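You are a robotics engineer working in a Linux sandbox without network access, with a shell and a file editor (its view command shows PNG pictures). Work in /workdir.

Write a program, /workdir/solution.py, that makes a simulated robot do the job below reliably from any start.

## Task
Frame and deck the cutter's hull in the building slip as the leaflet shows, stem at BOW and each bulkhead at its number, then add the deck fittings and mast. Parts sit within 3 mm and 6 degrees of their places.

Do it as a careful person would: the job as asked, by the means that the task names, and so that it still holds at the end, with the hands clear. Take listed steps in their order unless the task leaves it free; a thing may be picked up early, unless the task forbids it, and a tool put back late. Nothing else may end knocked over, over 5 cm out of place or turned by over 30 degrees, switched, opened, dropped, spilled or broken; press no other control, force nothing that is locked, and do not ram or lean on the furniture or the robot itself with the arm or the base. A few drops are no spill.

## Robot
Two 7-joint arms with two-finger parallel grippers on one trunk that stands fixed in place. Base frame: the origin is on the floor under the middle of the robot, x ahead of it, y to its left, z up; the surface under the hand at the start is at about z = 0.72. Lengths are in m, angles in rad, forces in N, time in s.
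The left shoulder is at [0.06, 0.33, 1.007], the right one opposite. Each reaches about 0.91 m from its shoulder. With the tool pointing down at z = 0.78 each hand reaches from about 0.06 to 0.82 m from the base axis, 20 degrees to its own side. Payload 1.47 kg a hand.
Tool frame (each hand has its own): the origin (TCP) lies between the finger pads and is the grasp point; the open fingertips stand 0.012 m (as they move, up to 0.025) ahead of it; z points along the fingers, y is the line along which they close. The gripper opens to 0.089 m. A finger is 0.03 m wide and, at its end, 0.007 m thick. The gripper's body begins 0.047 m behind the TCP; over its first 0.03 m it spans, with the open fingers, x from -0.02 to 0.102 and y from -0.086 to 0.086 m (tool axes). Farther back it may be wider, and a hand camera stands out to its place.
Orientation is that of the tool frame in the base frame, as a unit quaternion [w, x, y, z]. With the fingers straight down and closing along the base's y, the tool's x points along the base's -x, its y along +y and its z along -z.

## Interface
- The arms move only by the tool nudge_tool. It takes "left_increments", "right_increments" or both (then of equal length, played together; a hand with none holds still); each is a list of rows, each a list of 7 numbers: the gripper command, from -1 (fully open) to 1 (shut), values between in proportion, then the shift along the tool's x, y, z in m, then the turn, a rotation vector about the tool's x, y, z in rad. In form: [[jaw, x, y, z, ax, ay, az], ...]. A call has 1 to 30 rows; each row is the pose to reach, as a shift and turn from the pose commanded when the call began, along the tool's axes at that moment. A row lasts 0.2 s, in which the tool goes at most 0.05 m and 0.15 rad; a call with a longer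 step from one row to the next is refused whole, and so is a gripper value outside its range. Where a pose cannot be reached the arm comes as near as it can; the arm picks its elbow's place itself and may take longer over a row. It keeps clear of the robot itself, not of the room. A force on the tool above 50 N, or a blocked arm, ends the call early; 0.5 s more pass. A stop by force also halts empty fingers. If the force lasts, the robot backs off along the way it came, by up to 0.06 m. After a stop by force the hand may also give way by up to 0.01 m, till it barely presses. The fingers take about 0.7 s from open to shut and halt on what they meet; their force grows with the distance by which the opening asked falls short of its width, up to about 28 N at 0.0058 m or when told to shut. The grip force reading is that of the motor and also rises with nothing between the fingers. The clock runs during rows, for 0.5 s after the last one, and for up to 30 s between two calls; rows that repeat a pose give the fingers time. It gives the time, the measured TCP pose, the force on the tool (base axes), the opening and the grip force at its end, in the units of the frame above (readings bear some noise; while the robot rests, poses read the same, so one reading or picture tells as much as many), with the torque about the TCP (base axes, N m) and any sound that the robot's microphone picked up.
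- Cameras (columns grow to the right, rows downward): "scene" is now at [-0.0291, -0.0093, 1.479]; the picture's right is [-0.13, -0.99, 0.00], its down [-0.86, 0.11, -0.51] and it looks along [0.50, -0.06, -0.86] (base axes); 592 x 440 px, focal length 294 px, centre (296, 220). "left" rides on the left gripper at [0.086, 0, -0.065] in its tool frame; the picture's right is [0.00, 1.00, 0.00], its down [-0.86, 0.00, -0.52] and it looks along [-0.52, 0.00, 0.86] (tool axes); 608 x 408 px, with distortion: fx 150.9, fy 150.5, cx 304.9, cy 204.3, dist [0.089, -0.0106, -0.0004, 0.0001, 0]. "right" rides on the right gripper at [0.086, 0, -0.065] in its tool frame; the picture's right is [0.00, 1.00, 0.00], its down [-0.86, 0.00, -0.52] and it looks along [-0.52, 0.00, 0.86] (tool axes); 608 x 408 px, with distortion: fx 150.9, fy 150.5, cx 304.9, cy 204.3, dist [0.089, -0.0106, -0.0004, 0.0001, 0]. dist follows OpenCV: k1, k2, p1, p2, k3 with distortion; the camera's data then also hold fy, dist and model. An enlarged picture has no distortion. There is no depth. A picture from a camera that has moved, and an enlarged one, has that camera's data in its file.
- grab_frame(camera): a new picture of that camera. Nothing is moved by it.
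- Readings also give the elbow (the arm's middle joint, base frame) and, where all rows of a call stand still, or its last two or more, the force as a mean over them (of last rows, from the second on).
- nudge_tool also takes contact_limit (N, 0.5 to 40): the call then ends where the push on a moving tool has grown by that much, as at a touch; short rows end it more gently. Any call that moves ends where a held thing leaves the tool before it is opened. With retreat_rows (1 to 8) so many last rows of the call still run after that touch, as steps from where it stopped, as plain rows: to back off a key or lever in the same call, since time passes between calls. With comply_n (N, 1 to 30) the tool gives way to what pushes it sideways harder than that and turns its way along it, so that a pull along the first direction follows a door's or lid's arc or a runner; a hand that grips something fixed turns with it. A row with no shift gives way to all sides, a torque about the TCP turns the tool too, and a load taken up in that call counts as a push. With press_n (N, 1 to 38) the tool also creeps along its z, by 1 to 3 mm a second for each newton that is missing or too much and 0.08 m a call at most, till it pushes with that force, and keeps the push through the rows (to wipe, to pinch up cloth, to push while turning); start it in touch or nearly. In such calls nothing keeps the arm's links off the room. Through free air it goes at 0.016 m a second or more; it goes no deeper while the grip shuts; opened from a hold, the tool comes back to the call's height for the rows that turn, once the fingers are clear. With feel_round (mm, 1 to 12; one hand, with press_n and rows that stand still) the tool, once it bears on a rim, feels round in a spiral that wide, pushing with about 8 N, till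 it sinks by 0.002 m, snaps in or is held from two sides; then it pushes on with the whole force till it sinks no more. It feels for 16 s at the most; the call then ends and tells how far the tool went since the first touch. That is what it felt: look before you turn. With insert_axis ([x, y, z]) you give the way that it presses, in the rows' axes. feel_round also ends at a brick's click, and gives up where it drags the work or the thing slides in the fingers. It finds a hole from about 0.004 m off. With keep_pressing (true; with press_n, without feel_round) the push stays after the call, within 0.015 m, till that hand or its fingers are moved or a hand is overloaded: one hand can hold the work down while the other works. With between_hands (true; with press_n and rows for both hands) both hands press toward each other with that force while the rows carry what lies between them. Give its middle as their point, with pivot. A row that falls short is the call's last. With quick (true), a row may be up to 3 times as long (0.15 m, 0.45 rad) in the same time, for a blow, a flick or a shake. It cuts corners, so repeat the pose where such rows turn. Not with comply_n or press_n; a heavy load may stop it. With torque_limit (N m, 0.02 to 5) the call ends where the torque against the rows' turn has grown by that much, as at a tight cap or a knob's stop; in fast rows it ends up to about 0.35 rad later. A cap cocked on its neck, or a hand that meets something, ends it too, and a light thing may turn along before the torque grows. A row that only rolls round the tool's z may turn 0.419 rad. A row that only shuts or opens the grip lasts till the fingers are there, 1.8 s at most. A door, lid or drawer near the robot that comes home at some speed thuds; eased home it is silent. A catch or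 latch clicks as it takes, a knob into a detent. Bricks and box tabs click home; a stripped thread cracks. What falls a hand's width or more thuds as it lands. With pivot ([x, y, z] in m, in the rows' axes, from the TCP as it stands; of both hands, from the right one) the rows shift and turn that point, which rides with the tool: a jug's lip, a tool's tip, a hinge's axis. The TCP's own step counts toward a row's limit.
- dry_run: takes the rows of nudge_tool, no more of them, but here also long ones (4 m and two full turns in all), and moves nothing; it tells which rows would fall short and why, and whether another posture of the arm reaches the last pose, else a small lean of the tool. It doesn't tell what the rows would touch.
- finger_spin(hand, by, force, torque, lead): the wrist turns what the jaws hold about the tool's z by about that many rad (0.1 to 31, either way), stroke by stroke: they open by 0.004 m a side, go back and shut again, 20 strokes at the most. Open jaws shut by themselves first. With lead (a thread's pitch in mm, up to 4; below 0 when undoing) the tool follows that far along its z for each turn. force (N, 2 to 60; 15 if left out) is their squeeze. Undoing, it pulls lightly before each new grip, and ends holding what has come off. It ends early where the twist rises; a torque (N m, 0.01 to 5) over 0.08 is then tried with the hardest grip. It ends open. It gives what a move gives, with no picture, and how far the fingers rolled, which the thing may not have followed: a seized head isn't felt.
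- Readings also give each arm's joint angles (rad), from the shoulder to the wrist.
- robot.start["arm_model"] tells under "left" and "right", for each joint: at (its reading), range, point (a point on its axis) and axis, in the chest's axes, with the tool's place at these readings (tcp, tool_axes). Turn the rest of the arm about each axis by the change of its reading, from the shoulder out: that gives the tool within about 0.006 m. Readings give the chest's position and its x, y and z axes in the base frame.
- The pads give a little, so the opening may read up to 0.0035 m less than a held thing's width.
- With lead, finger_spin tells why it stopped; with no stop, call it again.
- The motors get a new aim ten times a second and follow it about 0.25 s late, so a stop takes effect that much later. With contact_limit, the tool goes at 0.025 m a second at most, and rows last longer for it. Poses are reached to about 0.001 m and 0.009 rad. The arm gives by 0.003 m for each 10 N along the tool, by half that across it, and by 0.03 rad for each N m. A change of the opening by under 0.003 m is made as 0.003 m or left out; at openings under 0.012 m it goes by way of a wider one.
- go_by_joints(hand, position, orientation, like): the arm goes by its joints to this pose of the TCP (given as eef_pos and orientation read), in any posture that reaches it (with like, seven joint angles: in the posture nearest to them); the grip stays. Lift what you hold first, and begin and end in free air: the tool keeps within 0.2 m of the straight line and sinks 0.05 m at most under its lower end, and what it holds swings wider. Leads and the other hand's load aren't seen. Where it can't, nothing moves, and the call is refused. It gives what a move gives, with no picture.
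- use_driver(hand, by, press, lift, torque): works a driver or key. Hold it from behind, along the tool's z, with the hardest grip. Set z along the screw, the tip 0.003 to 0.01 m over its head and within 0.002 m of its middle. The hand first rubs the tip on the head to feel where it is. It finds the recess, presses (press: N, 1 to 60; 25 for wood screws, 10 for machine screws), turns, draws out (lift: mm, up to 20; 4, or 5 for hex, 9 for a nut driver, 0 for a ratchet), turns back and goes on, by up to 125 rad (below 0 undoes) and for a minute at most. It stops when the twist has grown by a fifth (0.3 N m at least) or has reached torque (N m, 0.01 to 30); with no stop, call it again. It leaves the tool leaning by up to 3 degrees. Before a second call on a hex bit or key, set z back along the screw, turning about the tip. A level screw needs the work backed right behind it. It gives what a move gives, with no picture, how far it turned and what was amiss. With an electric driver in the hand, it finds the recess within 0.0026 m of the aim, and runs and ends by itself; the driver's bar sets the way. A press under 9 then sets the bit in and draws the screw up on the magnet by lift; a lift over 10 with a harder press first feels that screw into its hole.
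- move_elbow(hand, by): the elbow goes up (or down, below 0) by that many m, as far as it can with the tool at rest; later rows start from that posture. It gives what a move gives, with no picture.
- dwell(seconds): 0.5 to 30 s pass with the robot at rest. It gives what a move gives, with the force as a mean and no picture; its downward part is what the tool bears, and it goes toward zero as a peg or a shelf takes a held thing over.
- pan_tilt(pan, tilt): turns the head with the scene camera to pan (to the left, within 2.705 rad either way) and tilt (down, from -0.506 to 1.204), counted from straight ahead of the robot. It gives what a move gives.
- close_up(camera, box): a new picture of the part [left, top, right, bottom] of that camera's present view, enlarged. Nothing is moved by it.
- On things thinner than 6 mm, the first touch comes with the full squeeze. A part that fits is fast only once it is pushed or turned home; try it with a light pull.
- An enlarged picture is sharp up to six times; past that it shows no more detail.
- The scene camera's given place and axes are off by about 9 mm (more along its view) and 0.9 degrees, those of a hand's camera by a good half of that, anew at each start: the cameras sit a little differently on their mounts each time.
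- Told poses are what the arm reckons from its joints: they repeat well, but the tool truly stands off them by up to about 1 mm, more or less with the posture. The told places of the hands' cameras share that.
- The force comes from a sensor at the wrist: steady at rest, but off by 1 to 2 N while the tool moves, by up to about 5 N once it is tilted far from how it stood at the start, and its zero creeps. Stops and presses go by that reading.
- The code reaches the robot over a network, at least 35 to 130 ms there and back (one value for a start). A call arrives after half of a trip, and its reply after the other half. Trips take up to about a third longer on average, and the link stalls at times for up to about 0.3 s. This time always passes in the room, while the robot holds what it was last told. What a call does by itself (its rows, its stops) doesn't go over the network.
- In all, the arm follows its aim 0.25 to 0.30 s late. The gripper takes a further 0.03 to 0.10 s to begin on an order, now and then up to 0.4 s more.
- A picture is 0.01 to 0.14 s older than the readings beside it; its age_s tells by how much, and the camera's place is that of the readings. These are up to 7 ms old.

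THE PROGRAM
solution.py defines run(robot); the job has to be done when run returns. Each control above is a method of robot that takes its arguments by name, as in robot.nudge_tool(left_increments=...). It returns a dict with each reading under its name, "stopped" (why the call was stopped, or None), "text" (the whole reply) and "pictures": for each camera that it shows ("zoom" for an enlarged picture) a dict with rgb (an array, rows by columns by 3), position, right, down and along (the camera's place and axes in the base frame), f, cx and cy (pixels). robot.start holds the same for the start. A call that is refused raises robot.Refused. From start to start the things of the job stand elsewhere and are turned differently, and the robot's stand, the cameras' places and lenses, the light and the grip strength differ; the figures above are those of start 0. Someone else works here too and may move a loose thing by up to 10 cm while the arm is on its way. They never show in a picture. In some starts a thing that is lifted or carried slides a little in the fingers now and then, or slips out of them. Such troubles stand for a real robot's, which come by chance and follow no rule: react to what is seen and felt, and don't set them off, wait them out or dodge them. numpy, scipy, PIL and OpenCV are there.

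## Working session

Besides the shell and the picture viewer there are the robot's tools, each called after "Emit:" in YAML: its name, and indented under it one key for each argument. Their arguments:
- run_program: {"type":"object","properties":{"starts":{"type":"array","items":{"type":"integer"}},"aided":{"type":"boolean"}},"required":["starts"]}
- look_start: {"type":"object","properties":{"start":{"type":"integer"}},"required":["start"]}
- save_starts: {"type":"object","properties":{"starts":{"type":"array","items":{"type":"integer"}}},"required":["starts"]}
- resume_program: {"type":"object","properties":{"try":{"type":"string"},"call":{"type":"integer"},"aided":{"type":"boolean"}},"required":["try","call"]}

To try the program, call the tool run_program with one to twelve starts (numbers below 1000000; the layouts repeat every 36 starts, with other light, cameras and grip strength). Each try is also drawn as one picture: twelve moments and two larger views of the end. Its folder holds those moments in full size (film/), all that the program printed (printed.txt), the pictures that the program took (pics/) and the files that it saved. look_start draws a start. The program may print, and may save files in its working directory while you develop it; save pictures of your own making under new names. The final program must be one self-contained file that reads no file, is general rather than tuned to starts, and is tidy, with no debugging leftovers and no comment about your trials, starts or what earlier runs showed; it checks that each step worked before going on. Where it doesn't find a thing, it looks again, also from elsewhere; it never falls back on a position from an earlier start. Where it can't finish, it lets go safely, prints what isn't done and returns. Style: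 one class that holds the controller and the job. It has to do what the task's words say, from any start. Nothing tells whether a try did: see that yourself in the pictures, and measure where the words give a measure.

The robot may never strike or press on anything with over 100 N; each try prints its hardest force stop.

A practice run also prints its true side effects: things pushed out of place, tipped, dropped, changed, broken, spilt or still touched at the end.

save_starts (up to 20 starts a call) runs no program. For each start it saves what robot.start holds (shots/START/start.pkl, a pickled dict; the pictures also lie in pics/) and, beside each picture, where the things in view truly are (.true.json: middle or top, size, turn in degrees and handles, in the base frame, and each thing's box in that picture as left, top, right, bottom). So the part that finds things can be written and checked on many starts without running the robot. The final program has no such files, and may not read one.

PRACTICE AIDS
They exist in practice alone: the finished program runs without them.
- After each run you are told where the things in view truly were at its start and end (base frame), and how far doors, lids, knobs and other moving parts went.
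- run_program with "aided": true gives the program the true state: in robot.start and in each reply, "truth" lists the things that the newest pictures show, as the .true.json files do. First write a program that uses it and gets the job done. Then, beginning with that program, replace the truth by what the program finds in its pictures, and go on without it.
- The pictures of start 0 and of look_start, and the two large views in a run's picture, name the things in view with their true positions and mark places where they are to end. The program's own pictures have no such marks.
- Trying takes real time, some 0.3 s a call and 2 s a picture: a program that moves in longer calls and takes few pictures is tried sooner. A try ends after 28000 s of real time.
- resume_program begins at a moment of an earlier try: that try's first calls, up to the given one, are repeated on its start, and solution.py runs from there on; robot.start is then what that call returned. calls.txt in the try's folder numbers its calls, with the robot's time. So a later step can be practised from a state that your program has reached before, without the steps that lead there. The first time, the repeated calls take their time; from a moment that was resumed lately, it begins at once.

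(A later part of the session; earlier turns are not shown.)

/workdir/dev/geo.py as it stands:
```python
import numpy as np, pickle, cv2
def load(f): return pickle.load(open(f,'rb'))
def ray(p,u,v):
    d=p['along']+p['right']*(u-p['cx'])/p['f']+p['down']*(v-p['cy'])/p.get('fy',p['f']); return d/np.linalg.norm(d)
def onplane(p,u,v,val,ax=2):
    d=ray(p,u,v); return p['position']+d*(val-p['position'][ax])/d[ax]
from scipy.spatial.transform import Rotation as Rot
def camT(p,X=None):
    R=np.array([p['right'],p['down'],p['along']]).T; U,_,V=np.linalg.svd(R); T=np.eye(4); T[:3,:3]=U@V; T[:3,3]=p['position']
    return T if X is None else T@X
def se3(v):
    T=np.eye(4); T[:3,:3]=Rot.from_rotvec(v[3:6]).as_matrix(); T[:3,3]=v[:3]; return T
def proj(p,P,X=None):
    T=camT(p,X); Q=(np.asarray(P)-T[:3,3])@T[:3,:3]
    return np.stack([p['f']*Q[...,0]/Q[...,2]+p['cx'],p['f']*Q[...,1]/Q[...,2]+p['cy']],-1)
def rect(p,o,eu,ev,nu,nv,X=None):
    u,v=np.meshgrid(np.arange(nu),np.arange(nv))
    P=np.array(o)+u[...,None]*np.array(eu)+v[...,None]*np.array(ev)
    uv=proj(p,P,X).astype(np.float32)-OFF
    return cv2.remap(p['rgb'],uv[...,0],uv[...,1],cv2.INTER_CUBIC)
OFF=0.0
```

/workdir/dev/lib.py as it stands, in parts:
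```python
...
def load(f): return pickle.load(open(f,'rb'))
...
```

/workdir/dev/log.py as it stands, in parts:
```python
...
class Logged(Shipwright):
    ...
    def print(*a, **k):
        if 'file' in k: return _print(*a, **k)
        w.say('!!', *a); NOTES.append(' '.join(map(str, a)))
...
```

View /workdir/pics/m.png

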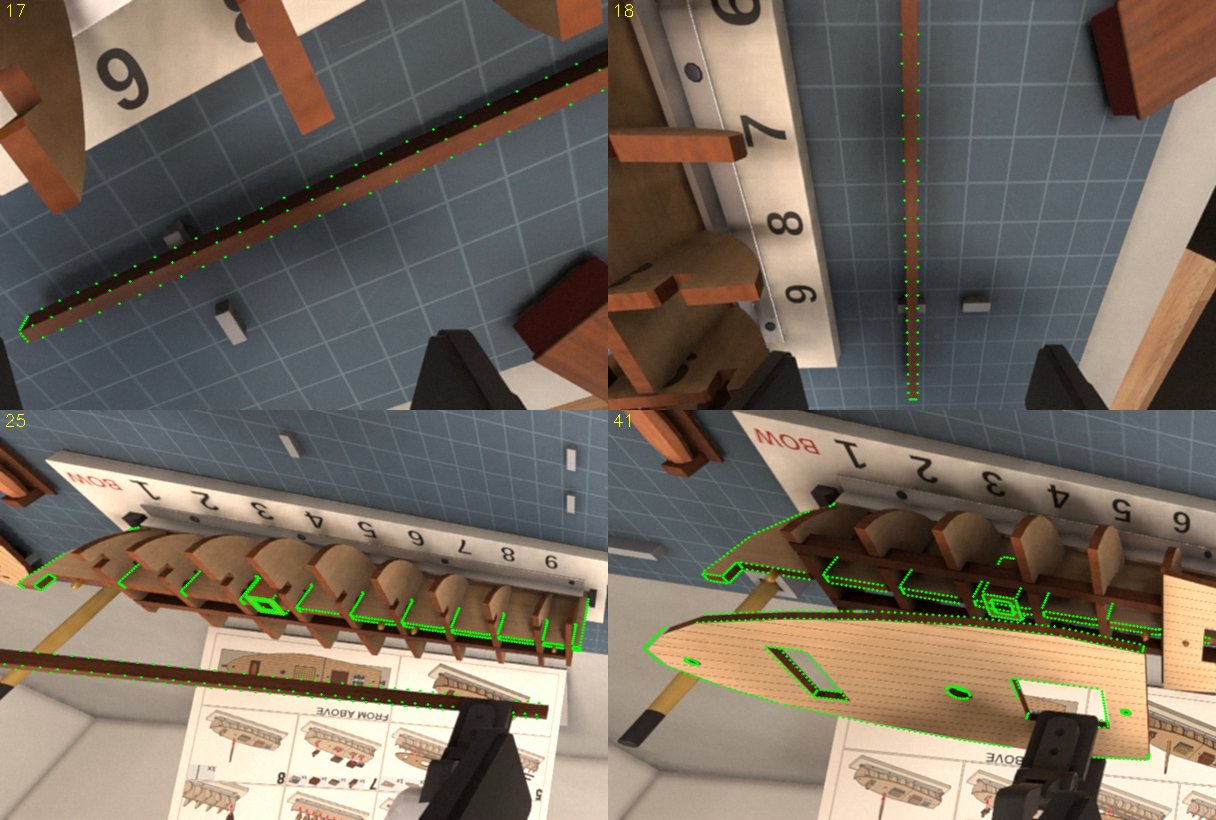

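```bash
cd /workdir && python3 - <<'E'
import pickle
d=pickle.load(open('/workdir/shots/0/start.pkl','rb'))
for h in ('left','right'):
    m=d['arm_model'][h]
    print(h,{k:v for k,v in m.items() if k!='joints'})
    for j in m['joints']: print('  ',j)
E
cat dev/e7.py | head -20; cat dev/ortho.py
```

```text
left {'at': [1.26536, -0.49672, -1.12661, 2.19772, -0.47752, 1.21353, -2.77246], 'range': [[-3.05433, 3.05433], [-2.02458, 2.05949], [-3.05433, 3.05433], [-0.05236, 3.15905], [-3.05433, 3.05433], [-1.65806, 3.10669], [-3.05433, 3.05433]], 'point': [[0.06, 0.33, 0.0], [0.06, 0.33, 0.0], [0.018, 0.4632, 0.2576], [0.0692, 0.4585, 0.2683], [0.4037, 0.367, 0.213], [0.4037, 0.367, 0.213], [0.4745, 0.3396, 0.116]], 'axis': [[0.0, 0.0, -1.0], [0.9537, 0.3007, 0.0], [0.1433, -0.4545, -0.8792], [0.1711, 0.8863, -0.4303], [-0.8735, 0.3385, 0.3499], [0.3615, 0.9324, 0.0002], [0.0001, -0.0003, 1.0]], 'slides': [False, False, False, False, False, False, False], 'tcp': [0.4745, 0.3396, -0.0338], 'tool_axes': [[-1.0, 0.0007, 0.0001], [0.0008, 1.0, 0.0003], [-0.0001, 0.0003, -1.0]]}
def run(robot):
    w=Shipwright(robot); tr=robot.start['truth']; pickle.dump(tr,open('truth.pkl','wb'))
    w.prepare(); V=w.overview()
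    for i,v in enumerate(V): keep(f'over{i}',v)
    pickle.dump((w.mat,w.correction,w.slip.pose),open('cal.pkl','wb'))
    I=np.eye(4)
    for v in V: blank(v,w.slip.shape,w.slip.pose)
    spots=[scan(V,m(),I,MAT+.0048)[0][1][:3,3] for m in(skylight_model,companion_model,grating_model)]
    x,y=w.slip.pose[:2,3]
    if abs(x-.55)+abs(y+.0418)<.01: spots.append(np.array([.312,-.3033,.733]))
    if abs(x-.65)+abs(y+.1418)<.01: spots.append(np.array([.4113,-.4871,.733]))
    for i,p in enumerate(spots):
        h='left' if p[1]>0 else 'right'
        for j,a in enumerate((-1.2,0,1.2)):
            T=pointing_down([p[0],p[1],.83],heading(h,p)+a)@shift(-.01); w.move(h,shift(z=.12)@T) if j==0 else 0; w.go(h,T)
            keep(f'near{i}_{j}',w.picture(h,p+np.array([[a,b,c] for a in(-.04,.04) for b in(-.04,.04) for c in(-.01,.02)])),hand=h)
        w.move(h,shift(z=.15)@T); w.park(h)
import sys; sys.path.insert(0,'/workdir/dev')
from geo import *
import geo; geo.OFF=0.5
def ortho(files,o,eu,ev,ur,vr,ppm=4,tick=10):
    """o origin, eu/ev unit axes; ur, vr ranges in mm (v grows upward)"""
    o,eu,ev=map(lambda a:np.array(a,float),(o,eu,ev))
    nu,nv=int((ur[1]-ur[0])*ppm),int((vr[1]-vr[0])*ppm)
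    o0=o+eu*ur[0]/1000+ev*vr[1]/1000
    best=np.full((nv,nu),1e9); out=np.zeros((nv,nu,3),np.uint8)
    u,v=np.meshgrid(np.arange(nu),np.arange(nv)); P=o0+u[...,None]*eu/1000/ppm-v[...,None]*ev/1000/ppm
    for f in files:
        p=load(f) if isinstance(f,str) else f
        uv=proj(p,P,p.get('X')).astype(np.float32)-.5
        im=cv2.remap(p['rgb'],uv[...,0],uv[...,1],cv2.INTER_CUBIC)
        d=np.maximum(abs(uv[...,0]-304)/304,abs(uv[...,1]-205)/205); ok=(d<1)&(d<best); out[ok]=im[ok]; best[ok]=d[ok]
    out=cv2.copyMakeBorder(np.ascontiguousarray(out[...,::-1]),0,16,28,0,cv2.BORDER_CONSTANT)
    for a in range(int(np.ceil(ur[0]/tick))*tick,ur[1],tick):
        x=int(28+(a-ur[0])*ppm); cv2.putText(out,str(a),(x-10,nv+12),0,.33,(0,255,255),1)
        for b in range(int(np.ceil(vr[0]/tick))*tick,vr[1]+1,tick):
            y=int((vr[1]-b)*ppm); cv2.circle(out,(x,y),1,(0,255,0),-1)
    for b in range(int(np.ceil(vr[0]/tick))*tick,vr[1]+1,tick): cv2.putText(out,str(b),(0,int((vr[1]-b)*ppm)+4),0,.33,(0,255,255),1)
    return out
def stack(L,name):
    w=max(l.shape[1] for l in L); cv2.imwrite('/workdir/pics/'+name+'.png',np.vstack([cv2.copyMakeBorder(l,0,4,0,w-l.shape[1],cv2.BORDER_CONSTANT) for l in L]))
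def side(L):
    h=max(l.shape[0] for l in L); return np.hstack([cv2.copyMakeBorder(l,0,h-l.shape[0],0,4,cv2.BORDER_CONSTANT) for l in L])Traceback (most recent call last):
  File "<stdin>", line 6, in <module>
KeyError: 'joints'
```

```bash
cd /workdir && ls && wc -l src/*.py dev/*.py && cat mk.sh && cat src/a_geom.py src/b_kit.py
```

```text
dev
mk.sh
mont.py
pics
runs
shots
solution.py
src
start0
tab.py
   184 src/a_geom.py
   313 src/b_kit.py
   215 src/c_vision.py
   148 src/c_with_scan.py
   205 src/d_arm.py
   189 src/e_job.py
    99 src/f_plan.py
   173 src/g_hand.py
    54 dev/base.py
    11 dev/crop.py
    21 dev/dbg.py
    52 dev/e1.py
    32 dev/e2.py
    38 dev/e3.py
    14 dev/e4.py
    11 dev/e5.py
    20 dev/e6.py
    17 dev/e7.py
    24 dev/e8.py
     5 dev/e9.py
    10 dev/first.py
    21 dev/geo.py
    50 dev/gridcal.py
    54 dev/lib.py
     8 dev/lib2.py
    95 dev/log.py
    13 dev/mont.py
    26 dev/ortho.py
    23 dev/pnp.py
    18 dev/replay.py
    20 dev/shapes0.py
    19 dev/show.py
     1 dev/state.py
     7 dev/t1.py
    12 dev/t10.py
    15 dev/t11.py
    15 dev/t12.py
    20 dev/t13.py
     9 dev/t14.py
    10 dev/t15.py
     9 dev/t16.py
    13 dev/t17.py
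     8 dev/t18.py
     8 dev/t19.py
    17 dev/t2.py
     8 dev/t20.py
    13 dev/t21.py
    12 dev/t22.py
    13 dev/t23.py
    13 dev/t3.py
    20 dev/t4.py
    31 dev/t5.py
    54 dev/t6.py
    18 dev/t7.py
    18 dev/t8.py
    18 dev/t9.py
  2544 total
#!/bin/bash
cd /workdir; cat src/[a-z]_*.py "$@" > solution.py; python3 -c "import ast;ast.parse(open('solution.py').read())"
import heapq
from itertools import islice, product
from types import SimpleNamespace

import cv2
import numpy as np
from scipy.optimize import least_squares
from scipy.spatial import KDTree
from scipy.spatial.transform import Rotation

MM = 0.001
DEG = np.pi / 180
UP = np.array([0.0, 0.0, 1.0])


# ---------------------------------------------------------------- poses

def pose(position=(0, 0, 0), rotation=None):
    T = np.eye(4)
    T[:3, 3] = position
    if rotation is not None:
        T[:3, :3] = rotation
    return T


def shift(x=0.0, y=0.0, z=0.0):
    return pose((x, y, z))


def turn(x=0.0, y=0.0, z=0.0):
    return pose(rotation=Rotation.from_rotvec([x, y, z]).as_matrix())


def from_vector(v):
    """The pose with shift v[:3] and rotation vector v[3:]."""
    return shift(*v[:3]) @ turn(*v[3:])


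def to_vector(T):
    return np.r_[T[:3, 3], Rotation.from_matrix(T[:3, :3]).as_rotvec()]


def inv(T):
    return pose(-T[:3, :3].T @ T[:3, 3], T[:3, :3].T)


def apply(T, points):
    return np.asarray(points) @ T[:3, :3].T + T[:3, 3]


def adjoint(T):
    """Carries a small shift and turn from the axes of a pose into the axes that it is given in."""
    R = T[:3, :3]
    return np.block([[R, np.cross(T[:3, 3], R.T).T], [np.zeros((3, 3)), R]])


def unit(v):
    return v / np.maximum(np.linalg.norm(v, axis=-1, keepdims=True), 1e-12)


def yaw_of(T):
    return np.arctan2(T[1, 0] - T[0, 1], T[0, 0] + T[1, 1])


def gap(A, B):
    """Distance and angle between two poses."""
    v = to_vector(inv(A) @ B)
    return np.linalg.norm(v[:3]), np.linalg.norm(v[3:])


# ---------------------------------------------------------------- solid models (given in mm)

PLANES = {"x": (1, 2, 0), "y": (0, 2, 1), "z": (0, 1, 2)}
CELL = 0.25
COLOURS = [None, "white", "pane", "ply", "red", "yellow"]


def rectangle(u0, u1, v0, v1):
    return [(u0, v0), (u1, v0), (u1, v1), (u0, v1)]


def circle(u, v, radius, corners=20):
    angles = np.arange(corners) * 2 * np.pi / corners
    return list(zip(u + radius * np.cos(angles), v + radius * np.sin(angles)))


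def mirrored(half):
    """A whole outline from the half of it on the positive side of its first coordinate."""
    return list(half) + [(-u, v) for u, v in reversed(half) if u > 0]


def prism(axis, outline, low, high, colour=None, rim=None, holes=(), edges=True, flare=1.0):
    """An outline with holes, drawn out along an axis and wider by flare at the low end.
    Its sides have the colour rim."""
    loops = []
    for k, loop in enumerate([outline, *holes]):
        loop = np.array(loop, float)
        area = np.sum(loop[:, 0] * np.roll(loop[:, 1], -1) - loop[:, 1] * np.roll(loop[:, 0], -1))
        loops.append(loop if (area > 0) == (k == 0) else loop[::-1])
    corner = np.r_[loops[0].min(0), low]
    far = np.r_[loops[0].max(0), high]
    mask = np.zeros(np.ceil((far - corner)[1::-1] / CELL).astype(int) + 1, np.uint8)
    cv2.fillPoly(mask, [np.round((loop - corner[:2]) / CELL).astype(np.int32) for loop in loops], 1)
    mask = cv2.erode(mask, np.ones((3, 3)), borderValue=0)
    return SimpleNamespace(axes=np.eye(3)[list(PLANES[axis])], loops=loops, corner=corner, far=far,
                           mask=mask, colour=colour, rim=rim or colour, edges=edges, flare=flare)


def box(x0, x1, y0, y1, z0, z1, colour=None, **more):
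    return prism("z", rectangle(x0, x1, y0, y1), z0, z1, colour, **more)


def prism_edges(solid):
    """Rows of: both ends, and the normal and breadth of the two faces that meet there."""
    rows = []
    low, high = solid.corner[2], solid.far[2]
    for loop in solid.loops:
        along = np.roll(loop, -1, 0) - loop
        length = np.linalg.norm(along, axis=1)
        normal = np.c_[unit(along)[:, ::-1] * (1, -1), np.zeros(len(loop))]
        for k, (a, b) in enumerate(zip(loop, loop + along)):
            rows.append([(*a * solid.flare, low), (*b * solid.flare, low), -UP, normal[k], 50, high - low])
            rows.append([(*a, high), (*b, high), UP, normal[k], 50, high - low])
            rows.append([(*a * solid.flare, low), (*a, high), normal[k - 1], normal[k], length[k - 1], length[k]])
    return [np.r_[(np.array(row[:4]) @ solid.axes).ravel(), row[4:]] for row in rows]


def prism_skin(solid):
    """Points about a millimetre apart all over a prism, and the index of the colour of each."""
    low, high = solid.corner[2], solid.far[2]
    face = np.argwhere(solid.mask[2::4, 2::4])[:, ::-1] + 0.5 + solid.corner[:2]
    rim = np.vstack([np.linspace(a, b, int(np.linalg.norm(b - a)) + 2)
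                     for loop in solid.loops for a, b in zip(loop, np.roll(loop, -1, 0))])
    layers = [(face, low, solid.colour), (face, high, solid.colour)]
    layers += [(rim, level, solid.rim) for level in np.linspace(low + 0.6, high - 0.6, int(high - low) + 1)]
    return np.vstack([np.c_[np.c_[flat, np.full(len(flat), level)] @ solid.axes * MM,
                            np.full(len(flat), COLOURS.index(colour) - 1)] for flat, level, colour in layers])


def model(solids, marks=()):
    """A part made of prisms and of printed patches, each given as (corners, normal, colour)."""
    rows = [row for solid in solids if solid.edges for row in prism_edges(solid)]
    skin = np.vstack([prism_skin(solid) for solid in solids])
    for corners, normal, colour in marks:
        rows += [np.r_[a, b, normal, normal, 50, 50] for a, b in zip(corners, np.roll(corners, -1, 0))]
        within = np.abs(skin[:, :3] / MM - corners.mean(0)) < np.ptp(corners, axis=0) / 2 + (1, 3, 1.5)
        skin[within.all(1), 3] = COLOURS.index(colour) - 1
    rows = np.array(rows)
    length = np.linalg.norm(rows[:, 3:6] - rows[:, :3], axis=1)
    count = np.where(length < 0.6, 0, np.ceil(np.minimum(length / 1.5, 2.2 * np.sqrt(length)))).astype(int)
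    edge = np.repeat(np.arange(len(rows)), count)
    fraction = np.concatenate([(np.arange(n) + 0.75) / (n + 0.5) for n in count])
    start, end = rows[edge, :3], rows[edge, 3:6]
    normals = rows[edge, 6:12].reshape(-1, 2, 3)
    bend = np.sum(normals[:, 0] * normals[:, 1], 1)
    points = (start + (end - start) * fraction[:, None]) * MM
    corners = np.vstack([np.c_[s.loops[0], np.full(len(s.loops[0]), w)] @ s.axes
                         for s in solids for w in (s.corner[2], s.far[2])]) * MM
    return SimpleNamespace(solids=solids, marks=marks, points=points, tangents=unit(end - start),
                           normals=normals, breadths=rows[edge, 12:] * MM, corners=corners,
                           rounded=(bend > 0.85) & (bend < 0.99999), rows=rows, edge=edge, fraction=fraction,
                           skin=skin[:, :3], hues=skin[:, 3].astype(int))


def hidden(points, eye, bodies):
    """Which points lie in, or from the eye behind, one of the bodies, given as (model, pose)."""
    result = np.zeros(len(points), bool)
    steps = np.linspace(0.02, 0.98, 14)[:, None, None]
    for shape, T in bodies:
        local, local_eye = apply(inv(T), points) / MM, apply(inv(T), eye) / MM
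        for solid in shape.solids:
            start = local @ solid.axes.T
            ray = solid.axes @ local_eye - start
            ray[np.abs(ray) < 1e-9] = 1e-9
            inset = min(0.2, (solid.far[2] - solid.corner[2]) / 4)
            a, b = (solid.corner + inset - start) / ray, (solid.far - inset - start) / ray
            enter = np.maximum(np.minimum(a, b).max(1), 0)
            leave = np.minimum(np.maximum(a, b).min(1), 1)
            k = np.flatnonzero((enter < leave) & ~result)
            if len(k):
                t = enter[k, None] + steps * (leave - enter)[k, None]
                cell = np.round((start[k, :2] + t * ray[k, :2] - solid.corner[:2]) / CELL).astype(int)
                result[k] = solid.mask[cell[..., 1], cell[..., 0]].any(0)
    return result


# ---------------------------------------------------------------- the kit (mm; x to the bow, z up)

SLOTS = {number: 198.0 - 38 * number for number in range(1, 10)}
SECTIONS = {1: (62, 1.7), 2: (84, 2.03), 3: (100, 2.42), 4: (110, 2.89), 5: (114, 3.27),
            6: (106, 2.59), 7: (96, 2.08), 8: (88, 1.63), 9: (76, 1.38)}  # beam and fullness
TRANSOM_SLOT = -170.0
SHEER = 70.0
DECK = 75.0
MAST_AT = 65.0
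TABLE = 0.72
MAT = TABLE + 0.009


def slip_model():
    rail = [(2.75, 0), (17.9, 0), (17.9, 2), (7.05, 2), (7.05, 13.4), (4.25, 13.4), (2.75, 10.3)]
    solids = [box(-197, 213, -44.9, 44.9, -13.5, 0, "white"),
              prism("y", [(180.5, 0), (190, 0), (190, 9), (183, 9), (180.5, 5.8)], -7, 7),
              prism("y", [(-180.5, 0), (-188, 0), (-188, 13.2), (-183, 13.2), (-180.5, 10)], -7, 7)]
    for side in (1, -1):
        solids.append(prism("x", [(side * y, z) for y, z in rail], -175, 175))
        solids += [prism("z", circle(x, side * 13, 2.85, 12), 2, 3.4) for x in (-163, -49, 65, 141)]
    return model(solids)


def notch(middle, half, top, floor, chamfer):
    """The corners of a slot with a chamfered mouth, from its positive side to its negative one."""
    lip = top - np.sign(top - floor) * chamfer
    return [(middle + half + chamfer, top), (middle + half, lip), (middle + half, floor),
            (middle - half, floor), (middle - half, lip), (middle - half - chamfer, top)]


def keel_model():
    outline = [(-180, SHEER), (-180, 0), (180, 0), (180, 11), (190, 22.2), (202, 48.2), (206, 82), (197, 82),
               (197, SHEER)]
    for x in [*SLOTS.values(), TRANSOM_SLOT]:
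        outline += notch(x, 2.77, SHEER, 44, 1.2)
    step = rectangle(MAST_AT - 5.35, MAST_AT + 5.35, -5.35, 5.35)
    return model([prism("y", outline, -2.5, 2.5, "ply", "red"),
                  box(MAST_AT - 9, MAST_AT + 9, -9, 9, 36.2, SHEER, "red", holes=[step]),
                  *[prism("z", circle(x, 0, 2), SHEER, 78, edges=False) for x in (-158, -44, -19, 180)]])


def frame_model(beam, fullness, colour="ply", notched=True):
    """A bulkhead or the transom. Its origin is the middle of its top edge."""
    depths = np.array([54, 52, 49, 45, 40, 34, 27, 19, 10, 0])
    side = 8 + (beam / 2 - 8) * (1 - (depths / 54) ** fullness) ** 0.85
    half = [(0, -26), (2.85, -26), (2.85, -52.8), (4.05, -54), *zip(side, -depths)]
    half += notch(20, 3.3, 0, -10.1, 1) if notched else []
    return model([prism("x", mirrored(half), -2.5, 2.5, colour, "red")])


def deck_model(stations, holes, openings):
    """A deck from its half breadths, round holes and openings. Its origin is on the middle of its top."""
    middle = (stations[0][0] + stations[-1][0]) / 2
    outline = [(x - middle, y) for y, x in mirrored([(y, x) for x, y in stations])]
    loops = [circle(x - middle, 0, radius, 16) for x, radius in holes]
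    loops += [rectangle(x - middle - a, x - middle + a, -b, b) for x, a, b in openings]
    return model([prism("z", outline, -5, 0, "ply", "red", holes=loops)])


def aft_deck_model():
    return deck_model([(-173, 33), (-144, 38), (-106, 44), (-68, 48.3), (-30.3, 53)], [(-158, 2.25), (-44, 2.25)],
                      [(-120, 14.15, 13.15), (-72, 17.15, 16.15)])


def fore_deck_model():
    return deck_model([(-29.7, 53), (8, 57), (46, 55), (84, 50), (122, 42), (160, 31), (180, 19.2), (194.2, 6)],
                      [(-19, 2.25), (180, 2.25), (MAST_AT, 5.4)], [(14, 22.15, 19.15), (132, 8.15, 20.15)])


def block(half_length, half_breadth, low, high, colour=None):
    return box(-half_length, half_length, -half_breadth, half_breadth, low, high, colour)


def plug(half_length, half_breadth):
    """The chamfered foot of a fitting."""
    outline = rectangle(-half_length, half_length, -half_breadth, half_breadth)
    return [prism("z", outline, -3.7, 0, "ply"),
            prism("z", outline, -4.7, -3.7, "ply", flare=1 - 1 / np.array([half_length, half_breadth]))]


def windlass_model():
    return model([*plug(8, 20), block(10.9, 22.9, 0, 2.9, "red"),
                  box(-4.9, 4.9, 17, 22.9, 2.9, 21.8, "red"), box(-4.9, 4.9, -22.9, -17, 2.9, 21.8, "red"),
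                  prism("y", circle(0, 13, 6, 8), -17, 17, "red", edges=False)])


def grating_model():
    holes = [np.c_[rectangle(x - 1.4, x + 1.4, y - 1.4, y + 1.4), np.full(4, 11.2)]
             for x in range(-18, 19, 6) for y in range(-15, 16, 6)]
    return model([*plug(22, 19), block(24.8, 21.8, 0, 9.6), block(23, 20, 9.6, 11.2, "yellow")],
                 [(corners, UP, "yellow") for corners in holes])


def companion_model():
    return model([*plug(17, 16), block(19.8, 18.75, 0, 17.2, "red"), block(20.85, 19.85, 17.2, 19.2, "red")])


def skylight_model():
    panes = [np.array(rectangle(x - 4.1, x + 4.1, side * 3, side * 13.4)) for x in (-10, 0, 10) for side in (1, -1)]
    return model([*plug(14, 13), prism("x", mirrored([(0, 17.15), (16, 11.05), (16, 0)]), -17, 17, "white")],
                 [(np.c_[pane, 17.2 - 0.381 * np.abs(pane[:, 1])],
                   unit(np.array([0, 0.381 * np.sign(pane[0, 1]), 1])), "pane") for pane in panes])


def stringer_model():
    return model([block(165, 3, -10, 0, "red")])


def mast_model():
    return model([prism("z", circle(0, 0, 4.25), 0, 136, "yellow", flare=1.2), prism("z", circle(0, 0, 4.1), 136, 157.5)])


# ---------------------------------------------------------------- the robot's build

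SHOULDERS = {"left": np.array([0.06, 0.33, 1.007]), "right": np.array([0.06, -0.33, 1.007])}
OTHER = {"left": "right", "right": "left"}
OPEN = 0.0887
CEILING = 1.06
SIDE_STIFFNESS = 6000
MOUNT = pose((0.086, 0, -0.065), Rotation.from_matrix([[0, -0.8564, -0.5163], [1, 0, 0],
                                                       [0, -0.5163, 0.8564]]).as_matrix())


def fingertip(opening):
    """How far the fingertips stand ahead of the TCP: they swing on 55 mm links."""
    return np.sqrt(0.055 ** 2 - (0.0355 - (OPEN - opening) / 2) ** 2) - 0.030


def fingers_model(opening):
    inner, tip = opening / 2 / MM + 0.2, fingertip(opening) / MM + 1.5
    outline = [(inner, tip), (inner + 9, tip), (inner + 22, tip - 40), (inner + 50, -50), (inner, -50)]
    return model([box(-42, 42, -45, 45, -130, -47),
                  *[prism("x", [(side * y, z) for y, z in outline], -17, 17) for side in (1, -1)]])


def pointing_down(position, azimuth):
    """The tool pose with the fingers straight down and the hand's camera toward an azimuth."""
    return pose(position) @ turn(z=azimuth) @ turn(x=np.pi)


def azimuth_of(T):
    return np.arctan2(T[1, 0] + T[0, 1], T[0, 0] - T[1, 1])


def wrap(angle):
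    return (angle + np.pi) % (2 * np.pi) - np.pi


def heading(hand, position):
    return np.arctan2(*(position - SHOULDERS[hand])[1::-1])


def wrist_turn(hand, T):
    """The last joint's angle from the middle of its range, with the elbow up."""
    return wrap(azimuth_of(T) - heading(hand, T[:3, 3]))


def stretch(hand, T):
    """The distance from shoulder to wrist at a tool pose."""
    shoulder = apply(inv(T), SHOULDERS[hand])
    return np.hypot(np.hypot(*shoulder[:2]) - 0.076, shoulder[2] + 0.247)


def ease(hand, T):
    """The room (m) that an arm has left to its limits at a tool pose; below 0 it cannot get there."""
    span = stretch(hand, T)
    return min(0.645 - span, span - 0.11, 0.15 * (2.85 - abs(wrist_turn(hand, T))))


def within_reach(hand, T):
    """A tool pose, shifted toward or away from the shoulder as far as the arm needs."""
    outward = unit((T[:3, 3] - SHOULDERS[hand]) * (1, 1, 0))
    for _ in range(60):
        span = stretch(hand, T)
        if 0.17 < span < 0.625:
            break
        T = pose(0.01 * np.sign(0.4 - span) * outward) @ T
    return T


def parking(hand):
    return pointing_down((0.36, 1.4 * SHOULDERS[hand][1], 1.03), 0)


def raised(T, height):
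    return shift(z=height) @ T


def backed_off(T, distance):
    """A tool pose moved upward in the plane of its pads."""
    return pose(distance * unit(UP - T[2, 1] * T[:3, 1])) @ T


def lowest_of_hand(T, opening):
    y, z = opening / 2 + 0.007, fingertip(opening)
    corners = [(0.015, y, z), (-0.015, y, z), (0.022, y + 0.035, -0.047), (-0.022, y + 0.035, -0.047),
               (0.108, 0.035, -0.047), (-0.055, 0.055, -0.11), (-0.065, 0.065, -0.27)]
    return apply(T, np.r_[corners, np.multiply(corners, (1, -1, 1))])[:, 2].min()


def room(T, opening, points):
    """How far, up to 0.03 m, the nearest of some points is from a hand."""
    points = points[points[:, 2] > lowest_of_hand(T, opening) - 0.03]
    x, y, z = apply(inv(T), points).T
    back, out = fingertip(opening) - z, np.abs(y) - opening / 2
    finger = np.max([np.abs(x) - 0.015, -out, out - 0.007 - 0.3 * np.maximum(back, 0), -back], 0)
    links = np.max([np.abs(x) - 0.022, out - 0.042, z + 0.047], 0)
    camera = np.max([np.abs(x - 0.054) - 0.054, np.abs(y) - 0.035, z + 0.047], 0)
    wrist = np.maximum(np.hypot(x, y) - 0.065, z + 0.09)
    return np.min([finger, links, camera, wrist], initial=0.03)


# ---------------------------------------------------------------- the parts and how to hold them

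def holds(centre, azimuth, width, gape, depths, leans=(0,), sides=(0,), cost=0.0):
    """Ways to hold a part at a point (mm), with the hand's camera toward an azimuth (degrees) or opposite.
    The fingers come wider than the part by gape, and their tips go past the point by one of the depths."""
    centre = np.multiply(centre, MM)
    return [SimpleNamespace(pose=pointing_down(centre, (azimuth + flip) * DEG) @ turn(y=lean * DEG)
                            @ shift(x=side * MM, z=depth * MM - fingertip(width * MM)),
                            width=width * MM, opening=(width + gape) * MM, cost=cost + 0.4 * rank + 0.1 * abs(side),
                            family=(*centre, azimuth))
            for flip in (0, 180) for lean in leans for rank, depth in enumerate(depths) for side in sides]


def new_part(name, shape, place, base, ways, rest, entry, caught, lift=30, twins=2, pads=((0, 0, 0),), kind=None):
    """A part of the kit (mm). It goes to a place in the hull, on a base part. Rest is its height over the mat as it
    comes, and lift how far to raise it from there. It goes in from entry above its place, and cannot miss any
    more from caught above it. It looks alike in so many twins about its z, and may be pressed on its pads."""
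    return SimpleNamespace(name=name, kind=kind or name, shape=shape, place=pose(np.multiply(place, MM)), base=base,
                           holds=ways, rest=rest * MM, entry=entry * MM, caught=caught * MM, lift=lift * MM,
                           twins=[turn(z=2 * np.pi * k / twins) for k in range(twins)], pads=np.multiply(pads, MM),
                           pose=None, sure=False, done=False, racked=kind != "fitting", setbacks=[])


def kit(slip):
    """The parts in the leaflet's order."""
    keel = new_part("keel", keel_model(), (0, 0, 0), slip, holds((10, 0, 58), 0, 5, 20, (16,), (0, -15, 15)),
                    rest=0, entry=20, caught=6, lift=40, twins=1, pads=[(-125, 0, SHEER), (140, 0, SHEER)])
    frames = [(f"bulkhead {number}", frame_model(*SECTIONS[number]), x) for number, x in SLOTS.items()]
    frames.append(("transom", frame_model(66, 1.15, "red", notched=False), TRANSOM_SLOT))
    parts = [keel]
    for name, shape, x in frames:
        ways = [way for y in (26, -26) for way in holds((0, y, -8), 90, 5, 11, (12, 6), (0, -15, 15, -30, 30))]
        parts.append(new_part(name, shape, (x, 0, SHEER), keel, ways, rest=54, entry=60, caught=20, lift=60,
                              kind="frame"))
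    shape = stringer_model()
    ways = [way for x in (-122.7, -84.7, -46.7, -8.7, 29.3)
            for way in holds((x, 0, -3), 0, 6, 7, (3, 1.5), cost=abs(x) / 100)]
    for name, y in (("port stringer", 20), ("starboard stringer", -20)):
        parts.append(new_part(name, shape, (-2.3, y, SHEER), keel, ways, rest=18, entry=15, caught=7,
                              pads=[(x - 8.7, 0, 0) for x in (-133, -57, 19, 95, 171)], kind="stringer"))
    aft = new_part("aft deck", aft_deck_model(), (-101.65, 0, DECK), keel,
                   [way for y in (32.9, -32.9) for way in holds((29.65, y, -2), 0, 33.5, 7, (2,))],
                   rest=17, entry=14, caught=3, twins=1, pads=[(-42, 0, 0), (4, 0, 0)], kind="deck")
    fore = new_part("fore deck", fore_deck_model(), (82.25, 0, DECK), keel,
                    [way for y in (38.1, -38.1) for way in holds((-68.25, y, -2), 0, 37.85, 8, (2,))],
                    rest=17, entry=14, caught=3, twins=1, pads=[(-35, 0, 0), (15, 0, 0), (78, 0, 0)], kind="deck")
    parts += [aft, fore]
    leans = range(-165, 166, 15)
    for name, shape, x, deck, middle, top, breadth, length in (
            ("windlass", windlass_model(), 132, fore, 12, 21.8, 45.8, 14),
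            ("grating", grating_model(), 14, fore, 11, 11.2, 43.6, 49.6),
            ("skylight", skylight_model(), -120, aft, 11, 17.1, 32, 34),
            ("companion", companion_model(), -72, aft, 15, 19.2, 39.7, 41.7)):
        ways = holds((0, 0, middle), 0, breadth, 14, (8, 5, 2), leans, (0, -8, 8))
        ways += holds((0, 0, middle), 90, length, 14, (8, 5, 2), leans, (0, -8, 8), 2.0 if name == "windlass" else 0.3)
        parts.append(new_part(name, shape, (x, 0, DECK), deck, ways, rest=4.7, entry=10, caught=2.5,
                              pads=[(0, 0, top)], kind="fitting"))
    ways = [way for azimuth in range(0, 180, 45) for way in holds((0, 0, 147), azimuth, 8.2, 16, (9,), (0, -15, 15))]
    parts.append(new_part("mast", mast_model(), (MAST_AT, 0, 40), fore, ways, rest=1.5, entry=42, caught=20,
                          lift=35, twins=8, pads=[(0, 0, 157.5)]))
    return parts


def attitudes(part):
    """The ways in which a part may come to rest, each with the height of its origin over the mat."""
    ways = [(np.eye(4), part.rest)]
    if part.kind == "fitting":
        turns = [(tilt * np.cos(a), tilt * np.sin(a)) for tilt in (20, 38) for a in np.arange(4) * np.pi / 4]
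        for x, y in [*turns, (0, 100), (90, 0), (180, 0)]:
            attitude = turn(x * DEG, y * DEG)
            ways.append((attitude, -apply(attitude, part.shape.corners)[:, 2].min() - 0.006))
    return ways


def look_alikes(part):
    """Turns of a part after which it looks nearly, but not quite, the same."""
    if part.kind == "fitting":
        return [np.eye(4), turn(z=np.pi / 2)]
    return [np.eye(4)] if len(part.twins) > 1 else [np.eye(4), turn(z=np.pi)]


def tilt_of(T):
    return np.arccos(np.clip(T[2, 2], -1, 1))


def nearest_twin(part, T, like):
    return min((T @ twin for twin in part.twins), key=lambda other: gap(other, like)[1])


def dithers():
    """Small steps to all sides, in widening rings."""
    ring = np.array([(0, -1, 0), (0, 1, 0), (1, 0, 0), (-1, 0, 0), (1, -1, 0), (-1, 1, 0), (1, 1, 0), (-1, -1, 0)])
    return iter(np.r_[0.0008 * ring, 0.0016 * ring[:4]])


def sag(load):
    """How far an end of a held part may hang lower than it was last seen."""
    return 0.005 + 0.2 * np.abs(apply(load.held, load.part.shape.corners)[:, 0]).max()
```

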